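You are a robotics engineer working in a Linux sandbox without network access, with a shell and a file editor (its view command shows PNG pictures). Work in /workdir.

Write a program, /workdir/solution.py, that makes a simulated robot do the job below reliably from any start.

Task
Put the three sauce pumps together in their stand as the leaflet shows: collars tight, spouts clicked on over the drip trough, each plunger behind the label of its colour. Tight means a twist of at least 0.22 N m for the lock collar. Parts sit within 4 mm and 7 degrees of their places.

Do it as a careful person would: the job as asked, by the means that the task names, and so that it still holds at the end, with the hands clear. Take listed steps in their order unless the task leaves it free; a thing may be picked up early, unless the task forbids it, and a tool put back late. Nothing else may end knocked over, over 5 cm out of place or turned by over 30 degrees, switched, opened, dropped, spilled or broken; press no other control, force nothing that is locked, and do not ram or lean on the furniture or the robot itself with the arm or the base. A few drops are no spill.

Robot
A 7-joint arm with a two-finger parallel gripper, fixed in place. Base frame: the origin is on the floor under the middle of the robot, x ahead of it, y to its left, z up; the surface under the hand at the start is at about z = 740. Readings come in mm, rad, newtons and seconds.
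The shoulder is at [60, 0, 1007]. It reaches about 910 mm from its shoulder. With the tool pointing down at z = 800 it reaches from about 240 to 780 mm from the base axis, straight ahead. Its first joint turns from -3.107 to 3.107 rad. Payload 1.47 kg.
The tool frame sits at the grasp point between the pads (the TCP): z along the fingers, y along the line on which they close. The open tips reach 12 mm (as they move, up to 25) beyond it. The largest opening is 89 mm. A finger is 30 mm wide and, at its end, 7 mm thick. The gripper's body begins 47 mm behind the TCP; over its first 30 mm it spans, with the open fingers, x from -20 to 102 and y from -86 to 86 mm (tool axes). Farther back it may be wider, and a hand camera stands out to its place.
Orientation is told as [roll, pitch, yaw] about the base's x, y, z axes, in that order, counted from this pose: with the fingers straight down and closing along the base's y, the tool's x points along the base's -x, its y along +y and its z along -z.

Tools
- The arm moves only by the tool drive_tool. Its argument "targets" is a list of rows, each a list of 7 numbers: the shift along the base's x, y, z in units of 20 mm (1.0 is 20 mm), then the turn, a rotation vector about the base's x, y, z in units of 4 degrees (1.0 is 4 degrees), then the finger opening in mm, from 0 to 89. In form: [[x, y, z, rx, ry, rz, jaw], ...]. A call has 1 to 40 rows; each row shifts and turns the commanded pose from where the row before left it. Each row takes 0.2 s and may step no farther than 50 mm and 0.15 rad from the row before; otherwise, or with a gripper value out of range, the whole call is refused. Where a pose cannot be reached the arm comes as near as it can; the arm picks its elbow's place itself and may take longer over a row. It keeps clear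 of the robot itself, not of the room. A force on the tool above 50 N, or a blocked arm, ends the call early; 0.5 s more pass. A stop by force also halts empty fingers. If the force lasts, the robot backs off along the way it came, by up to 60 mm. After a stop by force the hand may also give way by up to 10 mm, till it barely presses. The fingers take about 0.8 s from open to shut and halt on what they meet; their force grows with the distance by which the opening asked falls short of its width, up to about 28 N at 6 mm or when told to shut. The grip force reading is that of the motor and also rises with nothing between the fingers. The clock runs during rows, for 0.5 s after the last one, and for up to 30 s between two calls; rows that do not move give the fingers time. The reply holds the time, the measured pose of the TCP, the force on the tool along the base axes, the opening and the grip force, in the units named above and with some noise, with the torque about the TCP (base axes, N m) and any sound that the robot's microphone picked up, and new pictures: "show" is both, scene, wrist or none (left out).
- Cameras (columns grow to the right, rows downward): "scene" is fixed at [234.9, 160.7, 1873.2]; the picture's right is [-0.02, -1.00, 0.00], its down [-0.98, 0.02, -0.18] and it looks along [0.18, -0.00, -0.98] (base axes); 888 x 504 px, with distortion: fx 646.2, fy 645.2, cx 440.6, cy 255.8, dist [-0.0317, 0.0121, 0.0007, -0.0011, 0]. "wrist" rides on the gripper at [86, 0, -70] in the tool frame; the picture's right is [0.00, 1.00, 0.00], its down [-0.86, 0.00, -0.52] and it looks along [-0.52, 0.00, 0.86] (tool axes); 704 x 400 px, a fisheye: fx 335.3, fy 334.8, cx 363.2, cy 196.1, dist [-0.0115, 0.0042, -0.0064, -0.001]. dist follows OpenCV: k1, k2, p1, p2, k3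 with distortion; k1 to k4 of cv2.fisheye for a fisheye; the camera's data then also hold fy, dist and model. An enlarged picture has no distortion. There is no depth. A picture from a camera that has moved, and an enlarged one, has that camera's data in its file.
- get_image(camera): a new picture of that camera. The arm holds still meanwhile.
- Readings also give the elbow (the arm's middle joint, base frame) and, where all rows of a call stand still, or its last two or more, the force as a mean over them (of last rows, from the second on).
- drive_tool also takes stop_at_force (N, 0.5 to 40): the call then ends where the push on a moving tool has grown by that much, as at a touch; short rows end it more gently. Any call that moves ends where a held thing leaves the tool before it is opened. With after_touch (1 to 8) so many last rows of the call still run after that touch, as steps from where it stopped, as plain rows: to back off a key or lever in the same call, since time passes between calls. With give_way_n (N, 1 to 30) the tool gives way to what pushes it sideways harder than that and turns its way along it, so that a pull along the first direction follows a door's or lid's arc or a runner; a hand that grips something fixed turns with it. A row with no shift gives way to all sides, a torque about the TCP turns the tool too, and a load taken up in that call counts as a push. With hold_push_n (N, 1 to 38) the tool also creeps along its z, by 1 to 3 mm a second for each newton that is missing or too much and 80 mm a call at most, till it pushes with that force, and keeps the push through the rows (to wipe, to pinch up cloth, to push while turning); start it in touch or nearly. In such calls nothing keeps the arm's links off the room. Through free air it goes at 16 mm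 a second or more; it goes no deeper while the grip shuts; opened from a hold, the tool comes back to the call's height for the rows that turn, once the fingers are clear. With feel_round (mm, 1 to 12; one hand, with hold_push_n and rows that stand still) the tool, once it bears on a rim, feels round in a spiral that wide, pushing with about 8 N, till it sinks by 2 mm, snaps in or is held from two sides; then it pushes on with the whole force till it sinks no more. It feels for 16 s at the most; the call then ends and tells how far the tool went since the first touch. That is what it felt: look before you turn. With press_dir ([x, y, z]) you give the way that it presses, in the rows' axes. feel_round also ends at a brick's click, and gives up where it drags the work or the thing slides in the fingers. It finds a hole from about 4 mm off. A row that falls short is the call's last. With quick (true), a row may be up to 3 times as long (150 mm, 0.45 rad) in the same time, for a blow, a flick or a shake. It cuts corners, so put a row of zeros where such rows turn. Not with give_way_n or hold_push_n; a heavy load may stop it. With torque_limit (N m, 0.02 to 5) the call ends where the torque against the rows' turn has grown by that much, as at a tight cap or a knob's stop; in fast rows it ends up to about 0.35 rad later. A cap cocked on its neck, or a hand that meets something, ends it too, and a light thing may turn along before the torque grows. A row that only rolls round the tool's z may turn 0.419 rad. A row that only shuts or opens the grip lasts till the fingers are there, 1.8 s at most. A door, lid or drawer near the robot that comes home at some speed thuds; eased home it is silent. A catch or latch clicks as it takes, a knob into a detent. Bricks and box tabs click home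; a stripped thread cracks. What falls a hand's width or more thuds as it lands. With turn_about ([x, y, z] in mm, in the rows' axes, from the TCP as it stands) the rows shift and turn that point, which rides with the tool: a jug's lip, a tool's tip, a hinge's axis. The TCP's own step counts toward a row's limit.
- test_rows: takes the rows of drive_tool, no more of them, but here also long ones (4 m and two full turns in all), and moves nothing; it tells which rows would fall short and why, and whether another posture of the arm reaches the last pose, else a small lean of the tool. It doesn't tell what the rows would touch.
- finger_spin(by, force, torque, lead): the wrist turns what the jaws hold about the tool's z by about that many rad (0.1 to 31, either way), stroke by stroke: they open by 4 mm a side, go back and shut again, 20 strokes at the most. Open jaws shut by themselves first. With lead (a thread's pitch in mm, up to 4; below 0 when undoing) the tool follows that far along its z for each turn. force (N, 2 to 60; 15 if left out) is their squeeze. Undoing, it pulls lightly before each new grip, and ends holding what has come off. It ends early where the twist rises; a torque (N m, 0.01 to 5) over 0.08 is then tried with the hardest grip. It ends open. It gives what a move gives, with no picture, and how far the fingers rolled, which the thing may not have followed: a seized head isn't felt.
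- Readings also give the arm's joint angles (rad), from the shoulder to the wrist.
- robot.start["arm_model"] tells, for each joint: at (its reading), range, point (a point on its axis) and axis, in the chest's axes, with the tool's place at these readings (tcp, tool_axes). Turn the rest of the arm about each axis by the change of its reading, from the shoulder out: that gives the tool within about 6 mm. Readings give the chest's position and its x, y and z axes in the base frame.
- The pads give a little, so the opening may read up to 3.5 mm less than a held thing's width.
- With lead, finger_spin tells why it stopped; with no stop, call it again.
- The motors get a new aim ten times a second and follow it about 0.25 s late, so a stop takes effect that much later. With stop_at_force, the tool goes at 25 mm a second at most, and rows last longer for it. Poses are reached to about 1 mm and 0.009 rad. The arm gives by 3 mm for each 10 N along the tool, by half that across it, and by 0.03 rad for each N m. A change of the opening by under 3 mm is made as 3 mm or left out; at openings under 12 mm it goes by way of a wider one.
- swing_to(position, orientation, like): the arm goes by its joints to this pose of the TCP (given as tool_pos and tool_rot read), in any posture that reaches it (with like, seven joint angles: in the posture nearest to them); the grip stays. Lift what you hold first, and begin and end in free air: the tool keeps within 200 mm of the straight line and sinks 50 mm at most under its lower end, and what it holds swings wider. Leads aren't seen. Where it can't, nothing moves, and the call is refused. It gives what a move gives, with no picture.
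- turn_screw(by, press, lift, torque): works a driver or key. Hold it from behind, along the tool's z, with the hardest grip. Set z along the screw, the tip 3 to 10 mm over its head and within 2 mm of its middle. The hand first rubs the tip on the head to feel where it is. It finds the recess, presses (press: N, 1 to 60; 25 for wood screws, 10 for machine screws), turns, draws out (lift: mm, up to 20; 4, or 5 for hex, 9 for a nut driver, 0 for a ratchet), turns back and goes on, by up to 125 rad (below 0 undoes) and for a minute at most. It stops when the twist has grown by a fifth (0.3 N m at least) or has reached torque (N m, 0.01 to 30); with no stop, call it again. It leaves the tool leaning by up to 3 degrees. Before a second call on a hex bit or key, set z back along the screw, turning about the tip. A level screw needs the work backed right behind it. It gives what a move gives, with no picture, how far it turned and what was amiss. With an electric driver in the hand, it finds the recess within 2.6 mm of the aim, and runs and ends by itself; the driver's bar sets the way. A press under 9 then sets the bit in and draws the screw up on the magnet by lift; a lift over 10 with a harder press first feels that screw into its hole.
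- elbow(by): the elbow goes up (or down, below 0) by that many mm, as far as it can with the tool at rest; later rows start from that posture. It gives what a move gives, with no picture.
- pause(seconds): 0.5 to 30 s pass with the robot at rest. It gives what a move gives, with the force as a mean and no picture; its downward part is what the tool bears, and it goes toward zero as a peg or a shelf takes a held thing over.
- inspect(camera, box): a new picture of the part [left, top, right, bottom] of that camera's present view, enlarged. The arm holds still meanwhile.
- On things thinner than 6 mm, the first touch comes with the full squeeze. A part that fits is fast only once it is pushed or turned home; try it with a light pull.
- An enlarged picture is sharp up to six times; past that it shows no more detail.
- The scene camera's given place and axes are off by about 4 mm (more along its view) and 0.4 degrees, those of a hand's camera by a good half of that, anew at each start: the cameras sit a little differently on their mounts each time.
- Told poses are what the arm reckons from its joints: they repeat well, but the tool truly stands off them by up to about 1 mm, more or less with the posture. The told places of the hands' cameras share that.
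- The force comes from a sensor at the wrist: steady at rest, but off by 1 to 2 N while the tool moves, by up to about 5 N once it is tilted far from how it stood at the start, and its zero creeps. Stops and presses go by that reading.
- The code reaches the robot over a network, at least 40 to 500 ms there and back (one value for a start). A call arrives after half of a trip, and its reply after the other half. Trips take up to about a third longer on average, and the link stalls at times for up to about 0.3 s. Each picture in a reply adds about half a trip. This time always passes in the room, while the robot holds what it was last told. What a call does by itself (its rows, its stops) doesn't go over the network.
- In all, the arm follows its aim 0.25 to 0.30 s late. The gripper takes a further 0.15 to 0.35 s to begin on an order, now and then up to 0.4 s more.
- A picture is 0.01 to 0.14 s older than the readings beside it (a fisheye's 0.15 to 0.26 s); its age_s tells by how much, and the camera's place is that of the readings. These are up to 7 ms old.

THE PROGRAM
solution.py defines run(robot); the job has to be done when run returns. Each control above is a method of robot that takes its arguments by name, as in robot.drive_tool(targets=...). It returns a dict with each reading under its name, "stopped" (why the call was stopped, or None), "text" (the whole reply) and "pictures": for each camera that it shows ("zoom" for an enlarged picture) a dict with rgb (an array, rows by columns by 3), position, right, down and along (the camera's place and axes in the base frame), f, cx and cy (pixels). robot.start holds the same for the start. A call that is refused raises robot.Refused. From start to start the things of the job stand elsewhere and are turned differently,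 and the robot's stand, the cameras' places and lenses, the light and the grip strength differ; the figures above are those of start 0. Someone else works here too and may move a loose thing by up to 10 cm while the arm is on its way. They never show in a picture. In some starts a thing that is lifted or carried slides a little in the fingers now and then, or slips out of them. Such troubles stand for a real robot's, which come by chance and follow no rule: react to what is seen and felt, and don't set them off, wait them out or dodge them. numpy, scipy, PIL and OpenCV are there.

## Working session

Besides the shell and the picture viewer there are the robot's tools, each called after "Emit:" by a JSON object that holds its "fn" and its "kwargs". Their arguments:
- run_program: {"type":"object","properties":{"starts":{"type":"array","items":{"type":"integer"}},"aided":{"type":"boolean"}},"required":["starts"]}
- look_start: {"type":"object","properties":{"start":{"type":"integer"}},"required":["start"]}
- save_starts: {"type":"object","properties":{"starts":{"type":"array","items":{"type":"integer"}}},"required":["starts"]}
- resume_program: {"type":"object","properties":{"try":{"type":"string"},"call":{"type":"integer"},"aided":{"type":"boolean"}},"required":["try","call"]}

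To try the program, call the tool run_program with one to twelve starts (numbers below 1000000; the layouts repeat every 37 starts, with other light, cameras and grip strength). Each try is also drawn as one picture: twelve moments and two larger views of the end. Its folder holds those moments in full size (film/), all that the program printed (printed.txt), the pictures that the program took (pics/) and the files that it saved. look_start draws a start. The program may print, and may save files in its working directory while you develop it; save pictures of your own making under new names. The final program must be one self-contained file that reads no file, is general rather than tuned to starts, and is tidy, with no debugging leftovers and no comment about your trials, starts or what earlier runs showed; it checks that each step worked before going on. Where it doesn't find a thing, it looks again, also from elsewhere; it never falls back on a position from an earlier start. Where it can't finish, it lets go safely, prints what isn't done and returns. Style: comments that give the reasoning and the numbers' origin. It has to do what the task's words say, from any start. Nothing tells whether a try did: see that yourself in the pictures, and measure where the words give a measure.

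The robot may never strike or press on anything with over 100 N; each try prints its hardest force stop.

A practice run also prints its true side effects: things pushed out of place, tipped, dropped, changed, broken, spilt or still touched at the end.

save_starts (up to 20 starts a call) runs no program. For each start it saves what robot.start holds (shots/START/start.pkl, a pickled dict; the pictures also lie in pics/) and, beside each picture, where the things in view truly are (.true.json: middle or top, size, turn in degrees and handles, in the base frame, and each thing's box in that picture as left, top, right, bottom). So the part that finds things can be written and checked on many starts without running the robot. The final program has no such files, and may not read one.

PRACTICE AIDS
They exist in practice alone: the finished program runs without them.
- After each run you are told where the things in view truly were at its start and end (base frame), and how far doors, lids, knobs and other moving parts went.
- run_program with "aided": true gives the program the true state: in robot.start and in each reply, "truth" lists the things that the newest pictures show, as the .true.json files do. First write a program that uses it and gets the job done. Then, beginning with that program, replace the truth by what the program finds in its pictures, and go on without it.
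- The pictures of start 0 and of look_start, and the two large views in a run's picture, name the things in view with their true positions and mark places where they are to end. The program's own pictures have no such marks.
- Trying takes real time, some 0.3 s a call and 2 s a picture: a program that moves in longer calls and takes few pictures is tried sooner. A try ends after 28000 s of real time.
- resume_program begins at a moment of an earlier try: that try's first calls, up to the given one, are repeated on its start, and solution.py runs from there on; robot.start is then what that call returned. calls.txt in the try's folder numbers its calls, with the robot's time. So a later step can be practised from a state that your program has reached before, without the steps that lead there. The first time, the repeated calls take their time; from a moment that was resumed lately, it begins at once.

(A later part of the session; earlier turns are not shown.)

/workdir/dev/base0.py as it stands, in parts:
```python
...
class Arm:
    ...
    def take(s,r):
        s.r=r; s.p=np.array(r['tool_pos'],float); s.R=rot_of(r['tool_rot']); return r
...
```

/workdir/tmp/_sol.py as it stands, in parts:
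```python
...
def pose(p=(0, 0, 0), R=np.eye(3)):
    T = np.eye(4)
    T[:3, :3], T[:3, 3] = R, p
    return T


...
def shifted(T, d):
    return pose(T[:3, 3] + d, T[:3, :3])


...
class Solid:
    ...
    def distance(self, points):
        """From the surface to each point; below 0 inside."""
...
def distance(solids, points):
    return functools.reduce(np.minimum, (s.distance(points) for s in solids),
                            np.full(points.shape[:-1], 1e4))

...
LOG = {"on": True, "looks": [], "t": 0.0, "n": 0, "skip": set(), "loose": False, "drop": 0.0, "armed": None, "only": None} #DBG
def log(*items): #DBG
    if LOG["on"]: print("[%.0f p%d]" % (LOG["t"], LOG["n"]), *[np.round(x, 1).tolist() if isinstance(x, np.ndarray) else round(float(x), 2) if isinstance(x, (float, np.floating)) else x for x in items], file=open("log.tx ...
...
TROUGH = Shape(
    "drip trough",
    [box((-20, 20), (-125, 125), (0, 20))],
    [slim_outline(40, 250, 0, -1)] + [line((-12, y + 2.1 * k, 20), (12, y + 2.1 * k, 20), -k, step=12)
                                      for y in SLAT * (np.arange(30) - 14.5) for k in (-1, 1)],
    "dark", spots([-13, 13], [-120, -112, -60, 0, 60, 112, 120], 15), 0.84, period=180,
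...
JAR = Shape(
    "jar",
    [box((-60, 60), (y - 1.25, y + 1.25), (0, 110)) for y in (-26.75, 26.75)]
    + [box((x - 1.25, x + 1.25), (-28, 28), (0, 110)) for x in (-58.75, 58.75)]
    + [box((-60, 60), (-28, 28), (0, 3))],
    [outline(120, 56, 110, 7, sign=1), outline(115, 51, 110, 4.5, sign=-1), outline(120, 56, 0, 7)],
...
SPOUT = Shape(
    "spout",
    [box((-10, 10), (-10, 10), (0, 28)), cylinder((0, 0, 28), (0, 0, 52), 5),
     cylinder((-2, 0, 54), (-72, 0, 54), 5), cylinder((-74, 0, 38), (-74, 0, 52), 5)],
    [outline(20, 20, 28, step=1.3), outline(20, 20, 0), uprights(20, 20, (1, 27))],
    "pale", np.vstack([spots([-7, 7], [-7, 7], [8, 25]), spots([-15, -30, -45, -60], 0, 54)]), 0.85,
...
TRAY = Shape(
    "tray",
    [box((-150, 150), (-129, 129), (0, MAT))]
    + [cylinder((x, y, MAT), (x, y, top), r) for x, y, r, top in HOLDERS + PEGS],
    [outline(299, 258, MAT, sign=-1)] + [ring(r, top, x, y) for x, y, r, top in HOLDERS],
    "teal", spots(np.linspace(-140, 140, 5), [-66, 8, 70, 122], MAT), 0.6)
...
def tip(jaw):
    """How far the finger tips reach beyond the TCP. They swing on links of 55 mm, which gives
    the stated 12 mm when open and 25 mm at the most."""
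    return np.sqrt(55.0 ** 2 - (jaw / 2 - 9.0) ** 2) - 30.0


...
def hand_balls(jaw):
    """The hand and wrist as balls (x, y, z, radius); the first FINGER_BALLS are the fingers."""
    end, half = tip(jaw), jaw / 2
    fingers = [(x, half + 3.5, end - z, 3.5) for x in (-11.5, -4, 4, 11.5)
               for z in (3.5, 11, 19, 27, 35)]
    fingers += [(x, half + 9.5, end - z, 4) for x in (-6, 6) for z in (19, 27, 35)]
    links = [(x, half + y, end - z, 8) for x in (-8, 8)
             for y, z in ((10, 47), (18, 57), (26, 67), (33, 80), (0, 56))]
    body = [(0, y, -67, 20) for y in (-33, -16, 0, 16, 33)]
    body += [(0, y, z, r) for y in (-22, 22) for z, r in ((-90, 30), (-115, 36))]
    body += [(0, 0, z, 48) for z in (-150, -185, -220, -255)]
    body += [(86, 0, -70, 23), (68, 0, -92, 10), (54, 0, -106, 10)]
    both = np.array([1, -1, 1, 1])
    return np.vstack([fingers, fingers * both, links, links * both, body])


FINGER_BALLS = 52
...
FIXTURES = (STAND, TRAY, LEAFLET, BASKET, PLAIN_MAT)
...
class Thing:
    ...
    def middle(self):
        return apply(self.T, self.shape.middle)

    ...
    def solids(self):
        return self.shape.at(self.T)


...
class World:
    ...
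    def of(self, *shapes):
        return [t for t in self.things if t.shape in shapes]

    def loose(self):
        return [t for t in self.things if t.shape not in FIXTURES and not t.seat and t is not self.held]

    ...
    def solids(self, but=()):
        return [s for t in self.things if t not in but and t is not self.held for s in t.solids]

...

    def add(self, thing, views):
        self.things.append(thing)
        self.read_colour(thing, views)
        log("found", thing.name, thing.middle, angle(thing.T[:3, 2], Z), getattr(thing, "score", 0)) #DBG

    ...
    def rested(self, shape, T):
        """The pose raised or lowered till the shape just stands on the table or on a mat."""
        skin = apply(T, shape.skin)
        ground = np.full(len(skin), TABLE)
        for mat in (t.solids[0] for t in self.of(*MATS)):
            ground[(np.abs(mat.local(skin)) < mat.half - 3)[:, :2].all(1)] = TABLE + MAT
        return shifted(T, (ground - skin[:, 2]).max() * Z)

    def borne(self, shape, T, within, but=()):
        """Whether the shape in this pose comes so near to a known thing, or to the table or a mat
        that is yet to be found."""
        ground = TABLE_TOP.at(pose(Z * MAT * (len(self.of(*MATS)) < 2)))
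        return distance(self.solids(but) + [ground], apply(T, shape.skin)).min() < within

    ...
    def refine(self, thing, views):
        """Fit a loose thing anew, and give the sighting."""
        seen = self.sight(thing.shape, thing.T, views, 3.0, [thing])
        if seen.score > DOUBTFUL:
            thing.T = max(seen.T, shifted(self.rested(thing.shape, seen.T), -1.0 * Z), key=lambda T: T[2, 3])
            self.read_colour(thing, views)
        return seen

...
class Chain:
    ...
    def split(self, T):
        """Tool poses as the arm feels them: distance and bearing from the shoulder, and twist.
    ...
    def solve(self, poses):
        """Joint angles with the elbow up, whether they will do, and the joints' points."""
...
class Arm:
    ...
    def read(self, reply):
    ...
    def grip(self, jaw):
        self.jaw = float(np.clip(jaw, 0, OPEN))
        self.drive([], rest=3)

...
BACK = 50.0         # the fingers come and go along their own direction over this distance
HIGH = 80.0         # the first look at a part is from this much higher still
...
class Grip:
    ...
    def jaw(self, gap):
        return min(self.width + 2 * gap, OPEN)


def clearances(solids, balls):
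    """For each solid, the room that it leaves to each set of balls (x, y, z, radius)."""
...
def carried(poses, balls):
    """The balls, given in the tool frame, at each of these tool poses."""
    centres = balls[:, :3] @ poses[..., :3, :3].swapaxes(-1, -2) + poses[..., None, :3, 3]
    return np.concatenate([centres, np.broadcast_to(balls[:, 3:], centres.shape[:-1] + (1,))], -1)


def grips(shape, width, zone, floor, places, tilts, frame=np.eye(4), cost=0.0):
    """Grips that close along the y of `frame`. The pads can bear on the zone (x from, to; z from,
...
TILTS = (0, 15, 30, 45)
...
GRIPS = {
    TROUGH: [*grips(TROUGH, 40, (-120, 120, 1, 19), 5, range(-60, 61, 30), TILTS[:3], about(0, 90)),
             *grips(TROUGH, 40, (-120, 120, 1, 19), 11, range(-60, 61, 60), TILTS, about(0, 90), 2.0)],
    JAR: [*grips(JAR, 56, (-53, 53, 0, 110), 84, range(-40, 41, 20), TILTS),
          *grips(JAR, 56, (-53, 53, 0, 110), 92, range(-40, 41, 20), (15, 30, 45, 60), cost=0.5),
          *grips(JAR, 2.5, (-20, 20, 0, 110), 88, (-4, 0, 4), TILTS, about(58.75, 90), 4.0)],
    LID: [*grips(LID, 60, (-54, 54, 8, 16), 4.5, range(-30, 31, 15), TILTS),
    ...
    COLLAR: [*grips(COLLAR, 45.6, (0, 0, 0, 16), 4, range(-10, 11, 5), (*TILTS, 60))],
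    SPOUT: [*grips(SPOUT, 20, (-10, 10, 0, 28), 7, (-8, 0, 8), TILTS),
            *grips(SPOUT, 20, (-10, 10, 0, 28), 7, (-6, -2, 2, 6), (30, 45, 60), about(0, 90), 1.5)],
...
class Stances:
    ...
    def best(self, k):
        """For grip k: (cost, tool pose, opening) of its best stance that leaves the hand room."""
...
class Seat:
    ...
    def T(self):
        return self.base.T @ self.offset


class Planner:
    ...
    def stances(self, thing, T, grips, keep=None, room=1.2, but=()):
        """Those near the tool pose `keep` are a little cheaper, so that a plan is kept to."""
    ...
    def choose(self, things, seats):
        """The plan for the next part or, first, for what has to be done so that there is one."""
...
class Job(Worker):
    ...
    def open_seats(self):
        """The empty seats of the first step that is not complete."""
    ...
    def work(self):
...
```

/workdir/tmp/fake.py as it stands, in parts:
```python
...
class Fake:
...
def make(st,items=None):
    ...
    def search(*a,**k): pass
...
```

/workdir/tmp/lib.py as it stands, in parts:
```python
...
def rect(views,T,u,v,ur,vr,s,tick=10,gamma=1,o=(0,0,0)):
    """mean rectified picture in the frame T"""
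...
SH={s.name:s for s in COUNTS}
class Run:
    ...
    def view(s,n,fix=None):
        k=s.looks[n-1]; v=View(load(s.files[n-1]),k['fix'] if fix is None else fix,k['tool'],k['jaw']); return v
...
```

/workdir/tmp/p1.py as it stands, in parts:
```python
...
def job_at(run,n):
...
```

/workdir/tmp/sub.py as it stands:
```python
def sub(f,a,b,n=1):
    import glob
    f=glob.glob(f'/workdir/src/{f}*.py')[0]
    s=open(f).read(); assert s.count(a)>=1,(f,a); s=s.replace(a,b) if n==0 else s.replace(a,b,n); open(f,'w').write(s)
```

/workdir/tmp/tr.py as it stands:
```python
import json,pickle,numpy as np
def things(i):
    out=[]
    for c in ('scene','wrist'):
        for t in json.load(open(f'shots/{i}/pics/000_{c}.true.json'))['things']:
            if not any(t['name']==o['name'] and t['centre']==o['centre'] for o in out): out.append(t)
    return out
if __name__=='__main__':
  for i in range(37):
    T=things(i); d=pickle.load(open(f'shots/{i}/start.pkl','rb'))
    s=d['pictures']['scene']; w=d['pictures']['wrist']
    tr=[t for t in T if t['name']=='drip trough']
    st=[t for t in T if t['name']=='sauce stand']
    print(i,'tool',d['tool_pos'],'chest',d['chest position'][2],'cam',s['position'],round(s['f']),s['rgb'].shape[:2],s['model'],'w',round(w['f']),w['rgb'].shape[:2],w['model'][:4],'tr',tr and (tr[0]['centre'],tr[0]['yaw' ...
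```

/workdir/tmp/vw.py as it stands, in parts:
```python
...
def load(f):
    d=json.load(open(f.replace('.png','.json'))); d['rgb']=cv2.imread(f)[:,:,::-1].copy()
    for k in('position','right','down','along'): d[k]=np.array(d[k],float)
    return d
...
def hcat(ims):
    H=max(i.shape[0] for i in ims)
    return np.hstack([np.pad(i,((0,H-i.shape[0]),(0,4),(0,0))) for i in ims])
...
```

```bash
cd /workdir/tmp; cat > e1.py <<'E'
from sub import sub
sub('55_','''    SPOUT: [*grips(SPOUT, 20, (-10, 10, 0, 28), 7, (-8, 0, 8), TILTS),''','''    SPOUT: [*grips(SPOUT, 20, (-10, 10, 0, 28), 7, (-8, 0, 8), (*TILTS, 8)),''')
sub('55_','''          *grips(JAR, 2.5,''','''          *grips(JAR, 56, (-53, 53, 0, 110), 98, range(-20, 21, 20), TILTS[:2], cost=2.0),
          *grips(JAR, 2.5,''')
sub('20_','for x in (-6, 6) for z in (19, 27, 35)]','for x in (-6, 6) for z in (15.5, 25, 35)]')
sub('40_','''    def add(self, thing, views):
        self.things.append(thing)''','''    def add(self, thing, views):
        if thing.shape not in FIXTURES:
            thing.T = self.raised(thing.shape, thing.T)
        self.things.append(thing)''')
sub('40_','''    def borne(self''','''    def raised(self, shape, T):
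        """The pose, raised if a fit has put it over 1 mm into the table or a mat."""
        return shifted(T, max(self.rested(shape, T)[2, 3] - 1 - T[2, 3], 0) * Z)

    def borne(self''')
sub('40_','''            thing.T = max(seen.T, shifted(self.rested(thing.shape, seen.T), -1.0 * Z), key=lambda T: T[2, 3])
''','''            thing.T = self.raised(thing.shape, seen.T)
''')
E
python3 e1.py; cat > p2.py <<'E'
from p1 import *
S.LOG['on']=2
for run,n in (('018_start166',81),('018_start163',82),('018_start174',69),('018_start165',65),('018_start169',13),('018_start169',19),('018_start163',18),('018_start171',19)):
    j=job_at(run,n); W=j.world; seats=j.open_seats(); t=time.time()
    if run[-3:] in('169','163','171') and n<30:
        pass
    print(run,n,end=' '); j.planner.choose([t for t in W.loose() if t.shape is seats[0].shape],seats)
j=job_at('018_start169',13); W=j.world
for t in W.of(JAR):
    print(t.middle,end=' '); j.planner.choose([t],j.open_seats())
E
python3 p2.py 2>&1 | cut -c1-200
```

```text
018_start166 81 [0 p0] plan spout [460.8, -79.0, 776.8] REST [404.1, 416.3, 748.3] 0.24 cost 1.41 w 10 24.0 lean 0 0 twist 11 -4
018_start163 82 [0 p0] plan spout [417.4, 232.9, 777.0] REST [36.4, 520.4, 748.6] 0.35 cost 1.42 w 10 24.0 lean 1 0 twist 12 0
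018_start174 69 [0 p0] plan spout [457.1, -86.7, 777.9] REST [398.6, 393.4, 749.0] 0.13 cost 1.41 w 10 24.0 lean 1 0 twist 13 -4
018_start165 65 [0 p0] plan spout [398.6, 109.2, 930.9] final [437.0, -70.0, 865.7] 0.0 cost 2.23 w 20 34.0 lean 0 0 twist -15 12
018_start169 13 [0 p0] plan jar [226.2, 638.9, 802.7] final [413.5, 390.8, 748.2] 0.0 cost 3.99 w 56 70.0 lean 15 15 twist -29 -5
018_start169 19 [0 p0] plan jar [227.2, 638.5, 802.2] final [413.5, 390.8, 748.2] 0.0 cost 3.87 w 56 70.0 lean 15 15 twist -29 -5
018_start163 18 [0 p0] plan jar [101.7, 796.0, 800.4] final [270.8, 478.8, 748.2] 0.0 cost 7.42 w 2.5 16.5 lean 29 30 twist 30 67
018_start171 19 [0 p0] plan jar [132.3, 796.9, 802.1] final [327.6, 489.6, 747.8] 0.0 cost 9.23 w 56 70.0 lean 45 45 twist -22 -18
[226.23 638.85 802.72] [0 p0] plan jar [226.2, 638.9, 802.7] final [413.5, 390.8, 748.2] 0.0 cost 3.99 w 56 70.0 lean 15 15 twist -29 -5
[168.94 686.24 802.77] [0 p0] plan jar [168.9, 686.2, 802.8] final [413.5, 390.8, 748.2] 0.0 cost 4.02 w 56 70.0 lean 15 15 twist -35 -5
[131.5  803.23 802.72] [0 p0] plan jar [131.5, 803.2, 802.7] final [291.4, 523.1, 748.2] 0.0 cost 5.0 w 56 70.0 lean 30 30 twist 38 -24
```

```bash
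cd /workdir/tmp; cat > p3.py <<'E'
from p1 import *
for run,n in (('018_start166',81),('018_start163',82),('018_start174',69)):
    j=job_at(run,n); W=j.world; P=j.planner
    sp=[t for t in W.loose() if t.shape is SPOUT][0]
    G=[g for g in GRIPS[SPOUT] if g.G[0,0]>0.9 and g.G[0,2]>=-0.01 and g.G[0,3]>0]
    takes=P.stances(sp,sp.T,G)
    for k,g in enumerate(G):
        tool=takes.tools[k,0]; high=shifted(tool@pose(-BACK*Z),HIGH*Z)
        q,fine,_=j.arm.chain.solve([tool,high])
        b=carried(tool[None],hand_balls(g.jaw(3.5)))[0]; b[FINGER_BALLS:,3]+=3.5
        print(g.G[:3,3].round(),g.G[0,2].round(2),fine,q[0].round(2),q[1].round(2),takes.best(k)[0], clearances(W.solids([sp,*W.of(TRAY)]),b[None]).min().round(1))
print(j.arm.chain.range)
E
python3 p3.py 2>&1 | cut -c1-200
```

```text
[ 2.  0. 35.] 0.26 [False  True] [-0.15  0.17  0.    2.56  0.32  0.15 -0.47] [-0.2  -0.21  0.    2.53  0.11  0.57 -0.3 ] inf 5.9
[ 5.  0. 34.] 0.14 [ True  True] [-0.18  0.2   0.    2.46  0.1   0.34 -0.28] [-0.19 -0.12  0.    2.38  0.05  0.74 -0.24] inf -2.3
[ 8.  0. 32.] 0.0 [ True  True] [-0.18  0.26  0.    2.32  0.01  0.55 -0.2 ] [-0.18  0.    0.    2.21  0.01  0.92 -0.19] inf -2.0
[ 2.  0. 35.] 0.26 [False  True] [ 0.61  0.22  0.    2.49  0.31  0.18 -0.48] [ 0.57 -0.15  0.    2.46  0.12  0.57 -0.32] inf 5.5
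[ 5.  0. 34.] 0.14 [ True  True] [ 0.59  0.25  0.    2.39  0.1   0.36 -0.29] [ 0.58 -0.06  0.    2.32  0.06  0.74 -0.25] inf -2.6
[ 8.  0. 32.] 0.0 [ True  True] [ 0.59  0.31  0.    2.25  0.02  0.58 -0.21] [ 0.59  0.06  0.    2.15  0.01  0.93 -0.21] inf -2.0
[ 2.  0. 35.] 0.26 [False  True] [-0.17  0.16  0.    2.57  0.29  0.15 -0.47] [-0.22 -0.22  0.    2.53  0.1   0.57 -0.31] inf 7.7
[ 5.  0. 34.] 0.14 [ True  True] [-0.2   0.19  0.    2.47  0.07  0.33 -0.28] [-0.21 -0.13  0.    2.39  0.04  0.73 -0.25] inf -1.3
[ 8.  0. 32.] 0.0 [ True  True] [-0.19  0.25  0.    2.34 -0.01  0.55 -0.2 ] [-0.19 -0.01  0.    2.23 -0.01  0.92 -0.2 ] inf -3.5
[[-3.05  3.05]
 [-2.02  2.06]
 [-3.05  3.05]
 [-0.05  3.16]
 [-3.05  3.05]
 [-1.66  3.11]
 [-3.05  3.05]]
```

```bash
cd /workdir/tmp; cat > e1.py <<'E'
from sub import sub
sub('55_','''    SPOUT: [*grips(SPOUT, 20, (-10, 10, 0, 28), 7, (-8, 0, 8), (*TILTS, 8)),''','''    SPOUT: [*grips(SPOUT, 20, (-10, 10, 0, 28), 7, (-8, 0, 8), TILTS),
            *grips(SPOUT, 20, (-10, 10, 0, 28), 13, (0, 8), (0, 10), cost=1.5),''')
E
python3 e1.py; python3 p3.py | cut -c1-20,100-200 | head -15; python3 p2.py 2>&1 | cut -c1-200 | head -3; cat > p4.py <<'E'
from p1 import *
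j=job_at('018_start169',19); W=j.world; seats=j.open_seats(); S.LOG['on']=False
p=j.planner.choose(W.of(JAR),seats); print(p.grip.G[:3,3],p.take[:3,3],p.jaw,p.grip.cost)
b=carried(p.take[None],hand_balls(p.jaw))[0]
for t in W.of(JAR): 
    r=np.array([s.distance(b[:,:3])-b[:,3] for s in t.solids]); print(t.middle,r.min(),r.min(0).argmin())
E
python3 p4.py
```

```text
[ 2.  0. 35.] 0.26 [53  0.11  0.57 -0.3 ] inf 5.9
[ 8.  0. 32.] 0.0 [ 1  0.01  0.92 -0.19] inf -2.0
[ 4.  0. 40.] 0.17 [42  0.07  0.71 -0.25] 1.5565921570944028 5.4
[ 8.  0. 38.] 0.0 [ 1  0.01  0.94 -0.19] inf 0.9
[ 2.  0. 35.] 0.26 [46  0.12  0.57 -0.32] inf 5.5
[ 8.  0. 32.] 0.0 [ 5  0.01  0.93 -0.21] inf -2.0
[ 4.  0. 40.] 0.17 [35  0.07  0.71 -0.27] 1.4861662590272315 5.1
[ 8.  0. 38.] 0.0 [ 4  0.01  0.95 -0.21] inf 0.8
[ 2.  0. 35.] 0.26 [53  0.1   0.57 -0.31] inf 7.7
[ 8.  0. 32.] 0.0 [ 3 -0.01  0.92 -0.2 ] inf -3.5
[ 4.  0. 40.] 0.17 [43  0.05  0.71 -0.26] 1.2095986131931937 7.0
[ 8.  0. 38.] 0.0 [ 2 -0.01  0.94 -0.2 ] inf -0.0
[[-3.05  3.05]
 [-2.02  2.06]
 [-3.05  3.05]
018_start166 81 [0 p0] plan spout [460.8, -79.0, 776.8] final [483.1, 54.6, 865.9] 0.0 cost 4.63 w 20 34.0 lean 10 10 twist 11 -6
018_start163 82 [0 p0] plan spout [417.4, 232.9, 777.0] final [369.8, 322.4, 866.2] 0.0 cost 4.61 w 20 34.0 lean 10 10 twist 11 -1
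018_start174 69 [0 p0] plan spout [457.1, -86.7, 777.9] final [493.0, 35.0, 866.1] 0.0 cost 4.3 w 20 34.0 lean 10 10 twist 12 0
[  5.59   0.   122.76] [223.58 634.29 869.97] 70.0 2.605709371912927
[227.16 638.46 802.21] 6.999999999999943 10
[130.98 803.55 802.15] 84.30315961140296 49
[169.19 685.39 802.03] 4.51617741237542 26
```

```bash
cd /workdir/tmp; cat > p5.py <<'E'
from lib import *
r=Run('018_start169'); ims=[]
for n in (15,36):
    v=r.view(n); print(v.jaw)
    for x in (15,10):
        end=tip(v.jaw)
        im=rect([v],v.tool@pose((x,v.jaw/2,end)),(0,1,0),(0,0,1),(-12,36),(-50,8),9,5,0.45)
        ims.append(im)
cv2.imwrite('/workdir/tmp/a.png',hcat(ims))
E
python3 p5.py
```

```text
70.4
56.1
```

View /workdir/tmp/a.png

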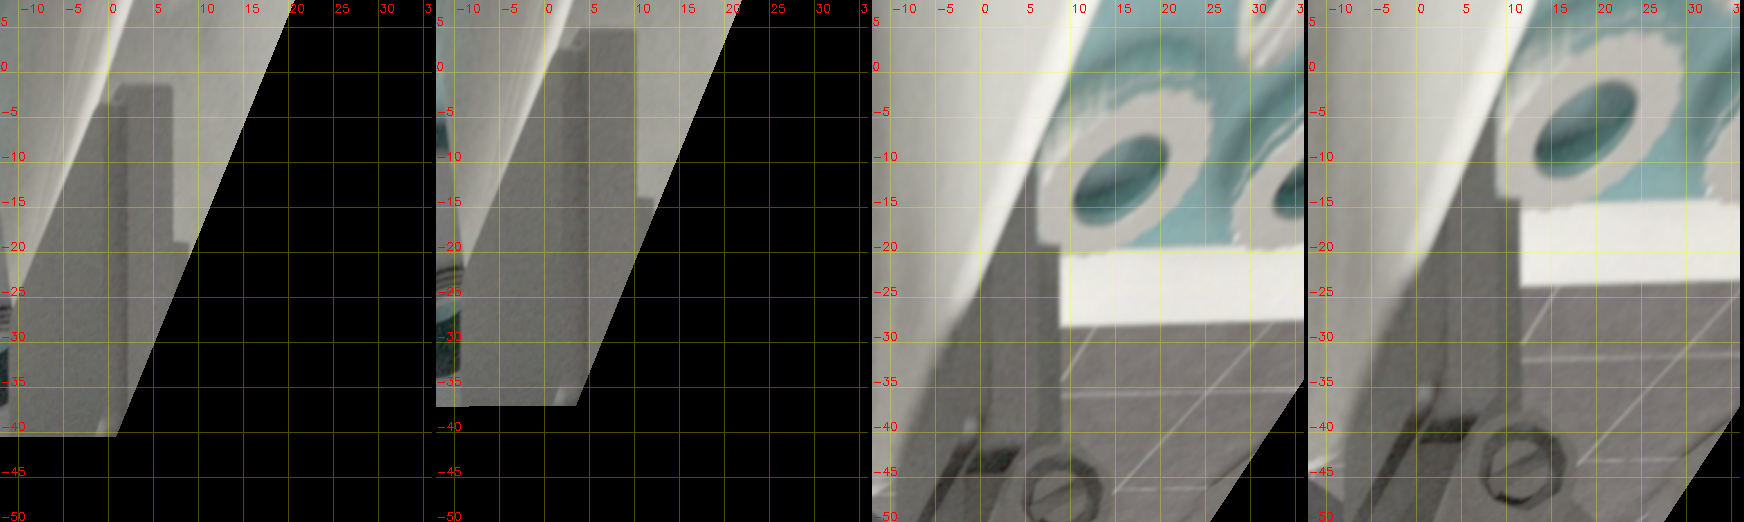

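```bash
cd /workdir/tmp; cat > e1.py <<'E'
from sub import sub
sub('20_','''    fingers += [(x, half + 9.5, end - z, 4) for x in (-6, 6) for z in (15.5, 25, 35)]''','''    fingers += [(x, half + 9.8, end - z, 4) for x in (-2.5, 2.5) for z in (13, 24, 35)]    # a rib''')
E
python3 e1.py; python3 p4.py; cat > f2.py <<'E'
from fake import *
import io,contextlib,re
S.LOG['on']=2
for run in sys.argv[1:]:
    st=int(run.split('start')[1]); L=open(f'/workdir/runs/{run}/log.txt').read()
    n=int(re.search(r'p(\d+)\] plan',L).group(1))+1
    items=[(a,T,c) for a,T,c,_,_ in Run(run).looks[n-1]['things']]
    t=time.time(); j=make(st,items); buf=io.StringIO()
    with contextlib.redirect_stdout(buf):
        try: j.work(); res='DONE'
        except Stuck as e: res='STUCK %s'%e
    out=buf.getvalue().split('\n')
    costs=[(float(l.split('cost ')[1].split()[0]),l.split('plan ')[1].split(' [')[0]) for l in out if '] plan ' in l]
    print(run,res,'cpu %.0f unreach %d'%(time.time()-t,j.robot.bad),'REST',sum('REST' in l for l in out),'troubles',[l[-50:] for l in out if 'TROUBLE' in l][:3],sorted(costs)[-3:],flush=True)
E
(python3 f2.py 018_start155 018_start156 018_start158 018_start161 018_start162 018_start163 014_start85 014_start101 > f2a.txt 2>&1 &) ; sleep 3; timeout 560 python3 f2.py 018_start165 018_start166 018_start168 018_start169 018_start171 018_start174 014_start90 014_start96; cat f2a.txt
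```

```text
[  0.     0.   105.61] [227.36 638.37 852.82] 63.0 0.5
[227.16 638.46 802.21] 3.4999999999999396 38
[130.98 803.55 802.15] 76.9266695171511 69
[169.19 685.39 802.03] 1.202414088835667 46
018_start165 DONE cpu 49 unreach 0 REST 0 troubles [] [(4.89, 'spout'), (5.61, 'drip trough'), (6.02, 'lid')]
018_start166 DONE cpu 50 unreach 0 REST 0 troubles [] [(4.25, 'lid'), (4.44, 'spout'), (4.82, 'drip trough')]
018_start168 DONE cpu 44 unreach 0 REST 0 troubles [] [(4.1, 'lid'), (4.15, 'lid'), (4.43, 'drip trough')]
018_start169 DONE cpu 37 unreach 0 REST 0 troubles [] [(4.33, 'jar'), (5.01, 'jar'), (5.58, 'lid')]
018_start171 DONE cpu 49 unreach 6 REST 0 troubles [] [(4.13, 'lid'), (4.16, 'lid'), (9.19, 'jar')]
018_start174 DONE cpu 50 unreach 1 REST 0 troubles [] [(4.25, 'lid'), (4.48, 'spout'), (5.11, 'drip trough')]
014_start90 DONE cpu 74 unreach 0 REST 3 troubles [] [(8.53, 'jar'), (8.55, 'barrel'), (11.07, 'jar')]
014_start96 DONE cpu 45 unreach 0 REST 0 troubles [] [(4.22, 'lid'), (4.62, 'drip trough'), (7.02, 'jar')]
018_start155 DONE cpu 45 unreach 0 REST 0 troubles [] [(4.09, 'lid'), (4.13, 'lid'), (4.94, 'drip trough')]
018_start156 DONE cpu 46 unreach 0 REST 0 troubles [] [(4.09, 'lid'), (4.13, 'lid'), (4.53, 'drip trough')]
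018_start158 DONE cpu 48 unreach 0 REST 0 troubles [] [(4.15, 'lid'), (4.21, 'lid'), (4.72, 'drip trough')]
018_start161 DONE cpu 38 unreach 0 REST 0 troubles [] [(4.36, 'spout'), (4.73, 'spout'), (5.42, 'drip trough')]
018_start162 DONE cpu 40 unreach 0 REST 0 troubles [] [(4.14, 'lid'), (4.18, 'lid'), (5.13, 'drip trough')]
018_start163 DONE cpu 48 unreach 0 REST 0 troubles [] [(4.46, 'drip trough'), (4.64, 'spout'), (7.47, 'jar')]
014_start85 STUCK too many attempts have failed cpu 13 unreach 1 REST 0 troubles ['LE there is no way to take hold of the drip trough', 'LE there is no way to take hold of the drip trough', 'LE there is no way to take hold of the drip trough'] []
014_start101 DONE cpu 49 unreach 0 REST 0 troubles [] [(5.23, 'lid'), (5.34, 'lid'), (5.49, 'lid')]
```

```bash
cd /workdir/tmp; python3 - <<'E'
from sub import sub
sub('55_','98, range(-20, 21, 20), TILTS[:2], cost=2.0)','98, range(-20, 21, 20), TILTS[:2], cost=1.2)')
E
python3 p4.py; cat > p6.py <<'E'
from p1 import *
import re
for src in ('looks','d2'):
    run='014_start85'; L=open(f'/workdir/runs/{run}/log.txt').read()
    m=re.search(r'p(\d+)\] plan',L); n=int(m.group(1))+1
    j=job_at(run,n); W=j.world
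    if src=='d2':
        W.things=[]
        for a,T,c in pickle.load(open('world_014_start85.pkl' if os.path.exists('world_014_start85.pkl') else '/workdir/tmp/world_014_start85.pkl','rb')):
            t=Thing(SH[a],T); t.colour=c; W.things.append(t)
    tr=W.of(TROUGH)[0]; print(src,tr.middle,[(t.name,t.middle.round(),round(distance(t.solids,tr.skin).min())) for t in W.things if t is not tr and distance(t.solids,tr.skin).min()<50])
    S.LOG['on']=2
    try: j.planner.choose([tr],j.open_seats())
    except Trouble as e: print(e)
E
python3 p6.py | cut -c1-600; grep -m3 "plan" ../runs/014_start85/log.txt
```

```text
[  5.59   0.   122.76] [223.58 634.29 869.97] 70.0 1.8057093719129267
[227.16 638.46 802.21] 6.999999999999943 10
[130.98 803.55 802.15] 84.26114428195929 49
[169.19 685.39 802.03] 3.431931919803458 46
looks [ 82.4  312.57 760.73] [('mat', array([ 69., 612., 745.]), 42), ('lid', array([ 75., 452., 762.]), 18)]
there is no way to take hold of the drip trough
d2 [574.11 102.6  757.54] [('tray', array([503., 176., 771.]), -2), ('collar', array([440.,  79., 756.]), 36), ('spout', array([504., 146., 777.]), 49), ('brown plunger', array([557., 194., 761.]), 13)]
[0 p0] plan drip trough [574.1, 102.6, 757.5] final [246.1, 325.1, 748.4] 0.22 cost 4.47 w 40 54.0 lean 0 0 twist 34 81
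[219 p22] plan lid [74.7, 451.8, 761.9] REST [488.3, 131.6, 749.0] 0.17 cost 4.4 w 60 74.0 lean 0 0 twist -51 -66
[537 p47] plan lid [65.9, 488.7, 761.9] REST [488.3, 131.6, 749.0] 0.17 cost 3.9 w 60 74.0 lean 0 0 twist -46 -66
[897 p74] plan spout [505.4, 144.1, 773.3] REST [48.7, 680.9, 748.4] 0.31 cost 2.11 w 10 24.0 lean 4 0 twist 28 -49
```

```bash
cd /workdir; grep -n '.\{101,\}' src/*.py | grep -v '#DBG' | sed 's/^src\///; s/_[a-z]*\.py//'
```

```text
20:30:        edges.append(np.column_stack([side[:, :3] @ R.T + [x, y, 0], side[:, 3:6] @ R.T, side[:, 6]]))
20:62:    places = [(x + 12 * np.cos(a), 0, z + 12 * np.sin(a)) for a in rad(start + np.arange(0, 91, 30))]
20:123:        edges = np.vstack([self.edges, self.fine[:None if near else 0], self.skyline[beyond], *outlines])
20:144:    [slim_outline(40, 250, 0, -1)] + [line((-12, y + 2.1 * k, 20), (12, y + 2.1 * k, 20), -k, step=12)
20:175:    [ring(12, 129, step=1.5), ring(7.2, 129, sign=-1, step=1.2), ring(16, 116), ring(16, 113, step=3),
20:178:    rods=[((0, 0, 24), (0, 0, 112), 12), ((0, 0, 117), (0, 0, 128), 12), ((0, 0, 1), (0, 0, 11), 4.3),
20:201:    "coloured", np.vstack([ring(12, 86, step=8)[:, :3], ring(5, 86, step=8)[:, :3]]), 0.72, period=0,
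20:202:    rods=[((0, 0, 80), (0, 0, 90), 16.8), *rounded_rim(16.9, 80.5, 1.5), *rounded_rim(16.9, 90.3, 2.2)],
20:206:HOLDERS = [(x, y, r, top) for x, r, top in ((122, 15.5, 59), (68, 10.5, 43)) for y in (101, 39, -23)]
20:226:       for y in (-201, -100.5, 0, 100.5, 201) for z in (40, 75, 125, 165) if z > 100 or y % 201 == 0],
20:255:                   box((-16, 16), (side * (jaw / 2 - 8), side * (jaw / 2 + 34)), (end - 80, end - 40))]
35:73:                image = self.strength * np.square(np.square(np.maximum(cos, 0) if key[1] else cos)) ** 2
35:82:            image = cv2.dilate(image, np.ones((1 + 2 * round(0.6 * cell / self.cell),) * 2, np.uint8))
35:106:        # Take up to 80 points, and more of the rare directions: short ends tell as much as long sides.
35:123:                    for k, sign in zip(bins.tolist(), signs[keep])] + [shape.tone] * len(shape.paint)
40:16:# Where else a part can come down: on the stand and trough, the holders, the jars and lids, the necks.
40:88:        return [t for t in self.things if t.shape not in FIXTURES and not t.seat and t is not self.held]
40:182:        return np.vstack([view.sample(view.rgb, view.project(points))[view.shows(points, (), others)]
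40:192:                        key=lambda names: sum(abs(COLOURS[n] - t.hue) for n, t in zip(names, ranked)))
40:214:                around = [self.colours(knob + circle @ view.camera[:3, :3].T, [view]) for view in views]
40:236:        best = likeliest([self.judge(shape, start, views, shift, 0.7, 0.4, but=but) for start in starts])
40:237:        for start in (best.T, T, *self.tipped(shape, starts[0])) if best.score > 0.25 or but else ():
40:279:        doubt = 0.05 * times + 0.5 * max(0, 1 - seen.points / 80)        # a few points suit by chance
40:296:            if all(np.abs(mark - m).max() > 5 for m in marks) and (but or not self.overlaps(shape, T, 9)):
40:334:        for seen in sorted(rivals, key=lambda s: s.shape.radius / 40 / s.points ** 0.5 - rated[s].score):
40:335:            if len(self.of(seen.shape)) < COUNTS[seen.shape] and not self.overlaps(seen.shape, seen.T):
50:89:        self.T = pose(reply["tool_pos"], Rotation.from_euler("xyz", reply["tool_rot"]).as_matrix() @ DOWN)
50:93:        self.heard += " ".join(line for line in reply["text"].split("\n") if line.startswith("heard"))
50:103:        """Rows through the poses: at most `stride` mm and, within the tool's limit, 7 degrees each."""
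50:124:            if norm(T[:3, 3] - self.p) < 0.25 and norm(rotvec(T[:3, :3] @ self.T[:3, :3].T)) < 0.004:
50:134:        """Where the wrist is nearly straight it can go over the other way, and then reaches less."""
55:85:             *grips(TROUGH, 40, (-120, 120, 1, 19), 11, range(-60, 61, 60), TILTS, about(0, 90), 2.0)],
55:94:            for g in grips(LID, 32, (0, 0, 16, 27), 18, (-9, 0, 9), TILTS[:3], about(NECK, a), 5.0))],
55:99:            *grips(SPOUT, 20, (-10, 10, 0, 28), 7, (-6, -2, 2, 6), (30, 45, 60), about(0, 90), 1.5)],
55:105:    TROUGH: [*grips(TROUGH, 40, (-120, 120, 1, 19), 5, (-90, 0, 90), TILTS, over(20) @ about(0, 90)),
55:106:             *grips(TROUGH, 20, (-120, 120, -19, 19), 4, (-60, 0, 60), TILTS[:3], across(0, 10, 90))],
55:115:             for g in grips(BARREL, 24, (0, 0, 22, 112), floor, (-7, -2, 2, 7), range(30, 151, 15))],
55:120:            *grips(SPOUT, 20, (-10, 10, 0, 28), 0, (-6, -2, 2, 6), range(75, 136, 15), about(0, 90)),
55:151:            # Best is a hand that points down, with its camera looking down and its joints mid-range.
55:153:            cost += np.maximum(0, np.abs(q[:, 3] - 1.8) - 0.7) * 3 + np.maximum(0, 0.5 - q[:, 5]) * 4
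55:237:        """The loose things that have come down in or on the stand, or that room has been made for."""
55:243:        grid, skin, best = spots(*[range(-105, 106, 21)] * 2, MAT), apply(lay, shape.skin), (-np.inf,)
55:245:        footprint = Solid(pose((*footprint[0], 0), turn(Z, footprint[2])), (*np.divide(footprint[1], 2), 1e3))
55:251:            ease = np.minimum(room, 70) - np.abs(norm((places - self.chain.shoulder)[:, :2], axis=1) - 480) / 4
55:262:        """Empty holders, and a spot on the mats for each way up and round, clear of the points `away`."""
55:313:                topples = any(np.allclose(place.offset[2, :3], R[2]) for R in TOPPLES.get(shape, ()))
55:316:                    onward = np.inf if thing.T[2, 2] > 0.9 else 40 if topples else 80 - 30 * place.T[2, 2]
55:330:                if t is not thing and t.shape not in FIXTURES and distance(t.solids, thing.skin).min() < 90
55:343:        plan = next(filter(None, (self.staged(t, away=[thing.middle, t.middle]) for t in tops)), None)
55:359:            ways = itertools.chain((self.staged(t, seats) for t in things), map(self.make_room, things))
55:416:            poses[:, 2, 3] = np.minimum(np.maximum.accumulate(z), np.maximum.accumulate(z[::-1])[::-1])
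60:114:        reply = self.robot.inspect(camera="wrist", box=[int(v) for v in (*corner, *corner + int(size))])
60:124:        for bearing in sorted(bearings, reverse=bool(chain.split(self.arm.T)[1] > np.mean(bearings))):
60:133:        top = max([TABLE + 40] + [min(s.top, TABLE + 200) for s in solids if s.distance(column).min() < 60])
60:145:                    tools.append(pose(centre + 350 * out, swing(axes[:, 2], -out) @ axes) @ inv(CAMERA))
70:32:        self.checked = False            # whether the stand has been looked over since the last change
70:60:                     for base in self.world.of(under) if base.seat or under is STAND for p in places]
70:130:            places += [(3.5 if t.shape is TRAY else 2.0, t.middle, COUNTS) for t in world.of(STAND, *MATS)]
70:190:        """Go to a pose: straight if it is about under the hand, and else by way of a safe height."""
70:204:            raise Trouble(f"the fingers stopped {short:.0f} mm short of the {thing.name}", thing.middle)
70:225:        sightings = [sighted(0 * sag, 0, 1.0)] + [sighted(d, 0, 2.5) for d in (6 * sag, -7 * X, 7 * X)]
70:229:        seen = max(sightings, key=lambda seen: seen.score * min(seen.points / max(sightings[0].points, 1), 1) ** 0.3)
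70:274:            if norm((plan.leave - before)[:3, 3]) < 15 and norm((plan.leave - before)[:3, :3]) < 0.15:
70:295:        straight, so if it resists it is rocked about the line on which it can turn in the fingers."""
70:446:            done = [t for t in self.world.of(shape) if t.seat and (t.fast or shape not in (COLLAR, SPOUT))]
```

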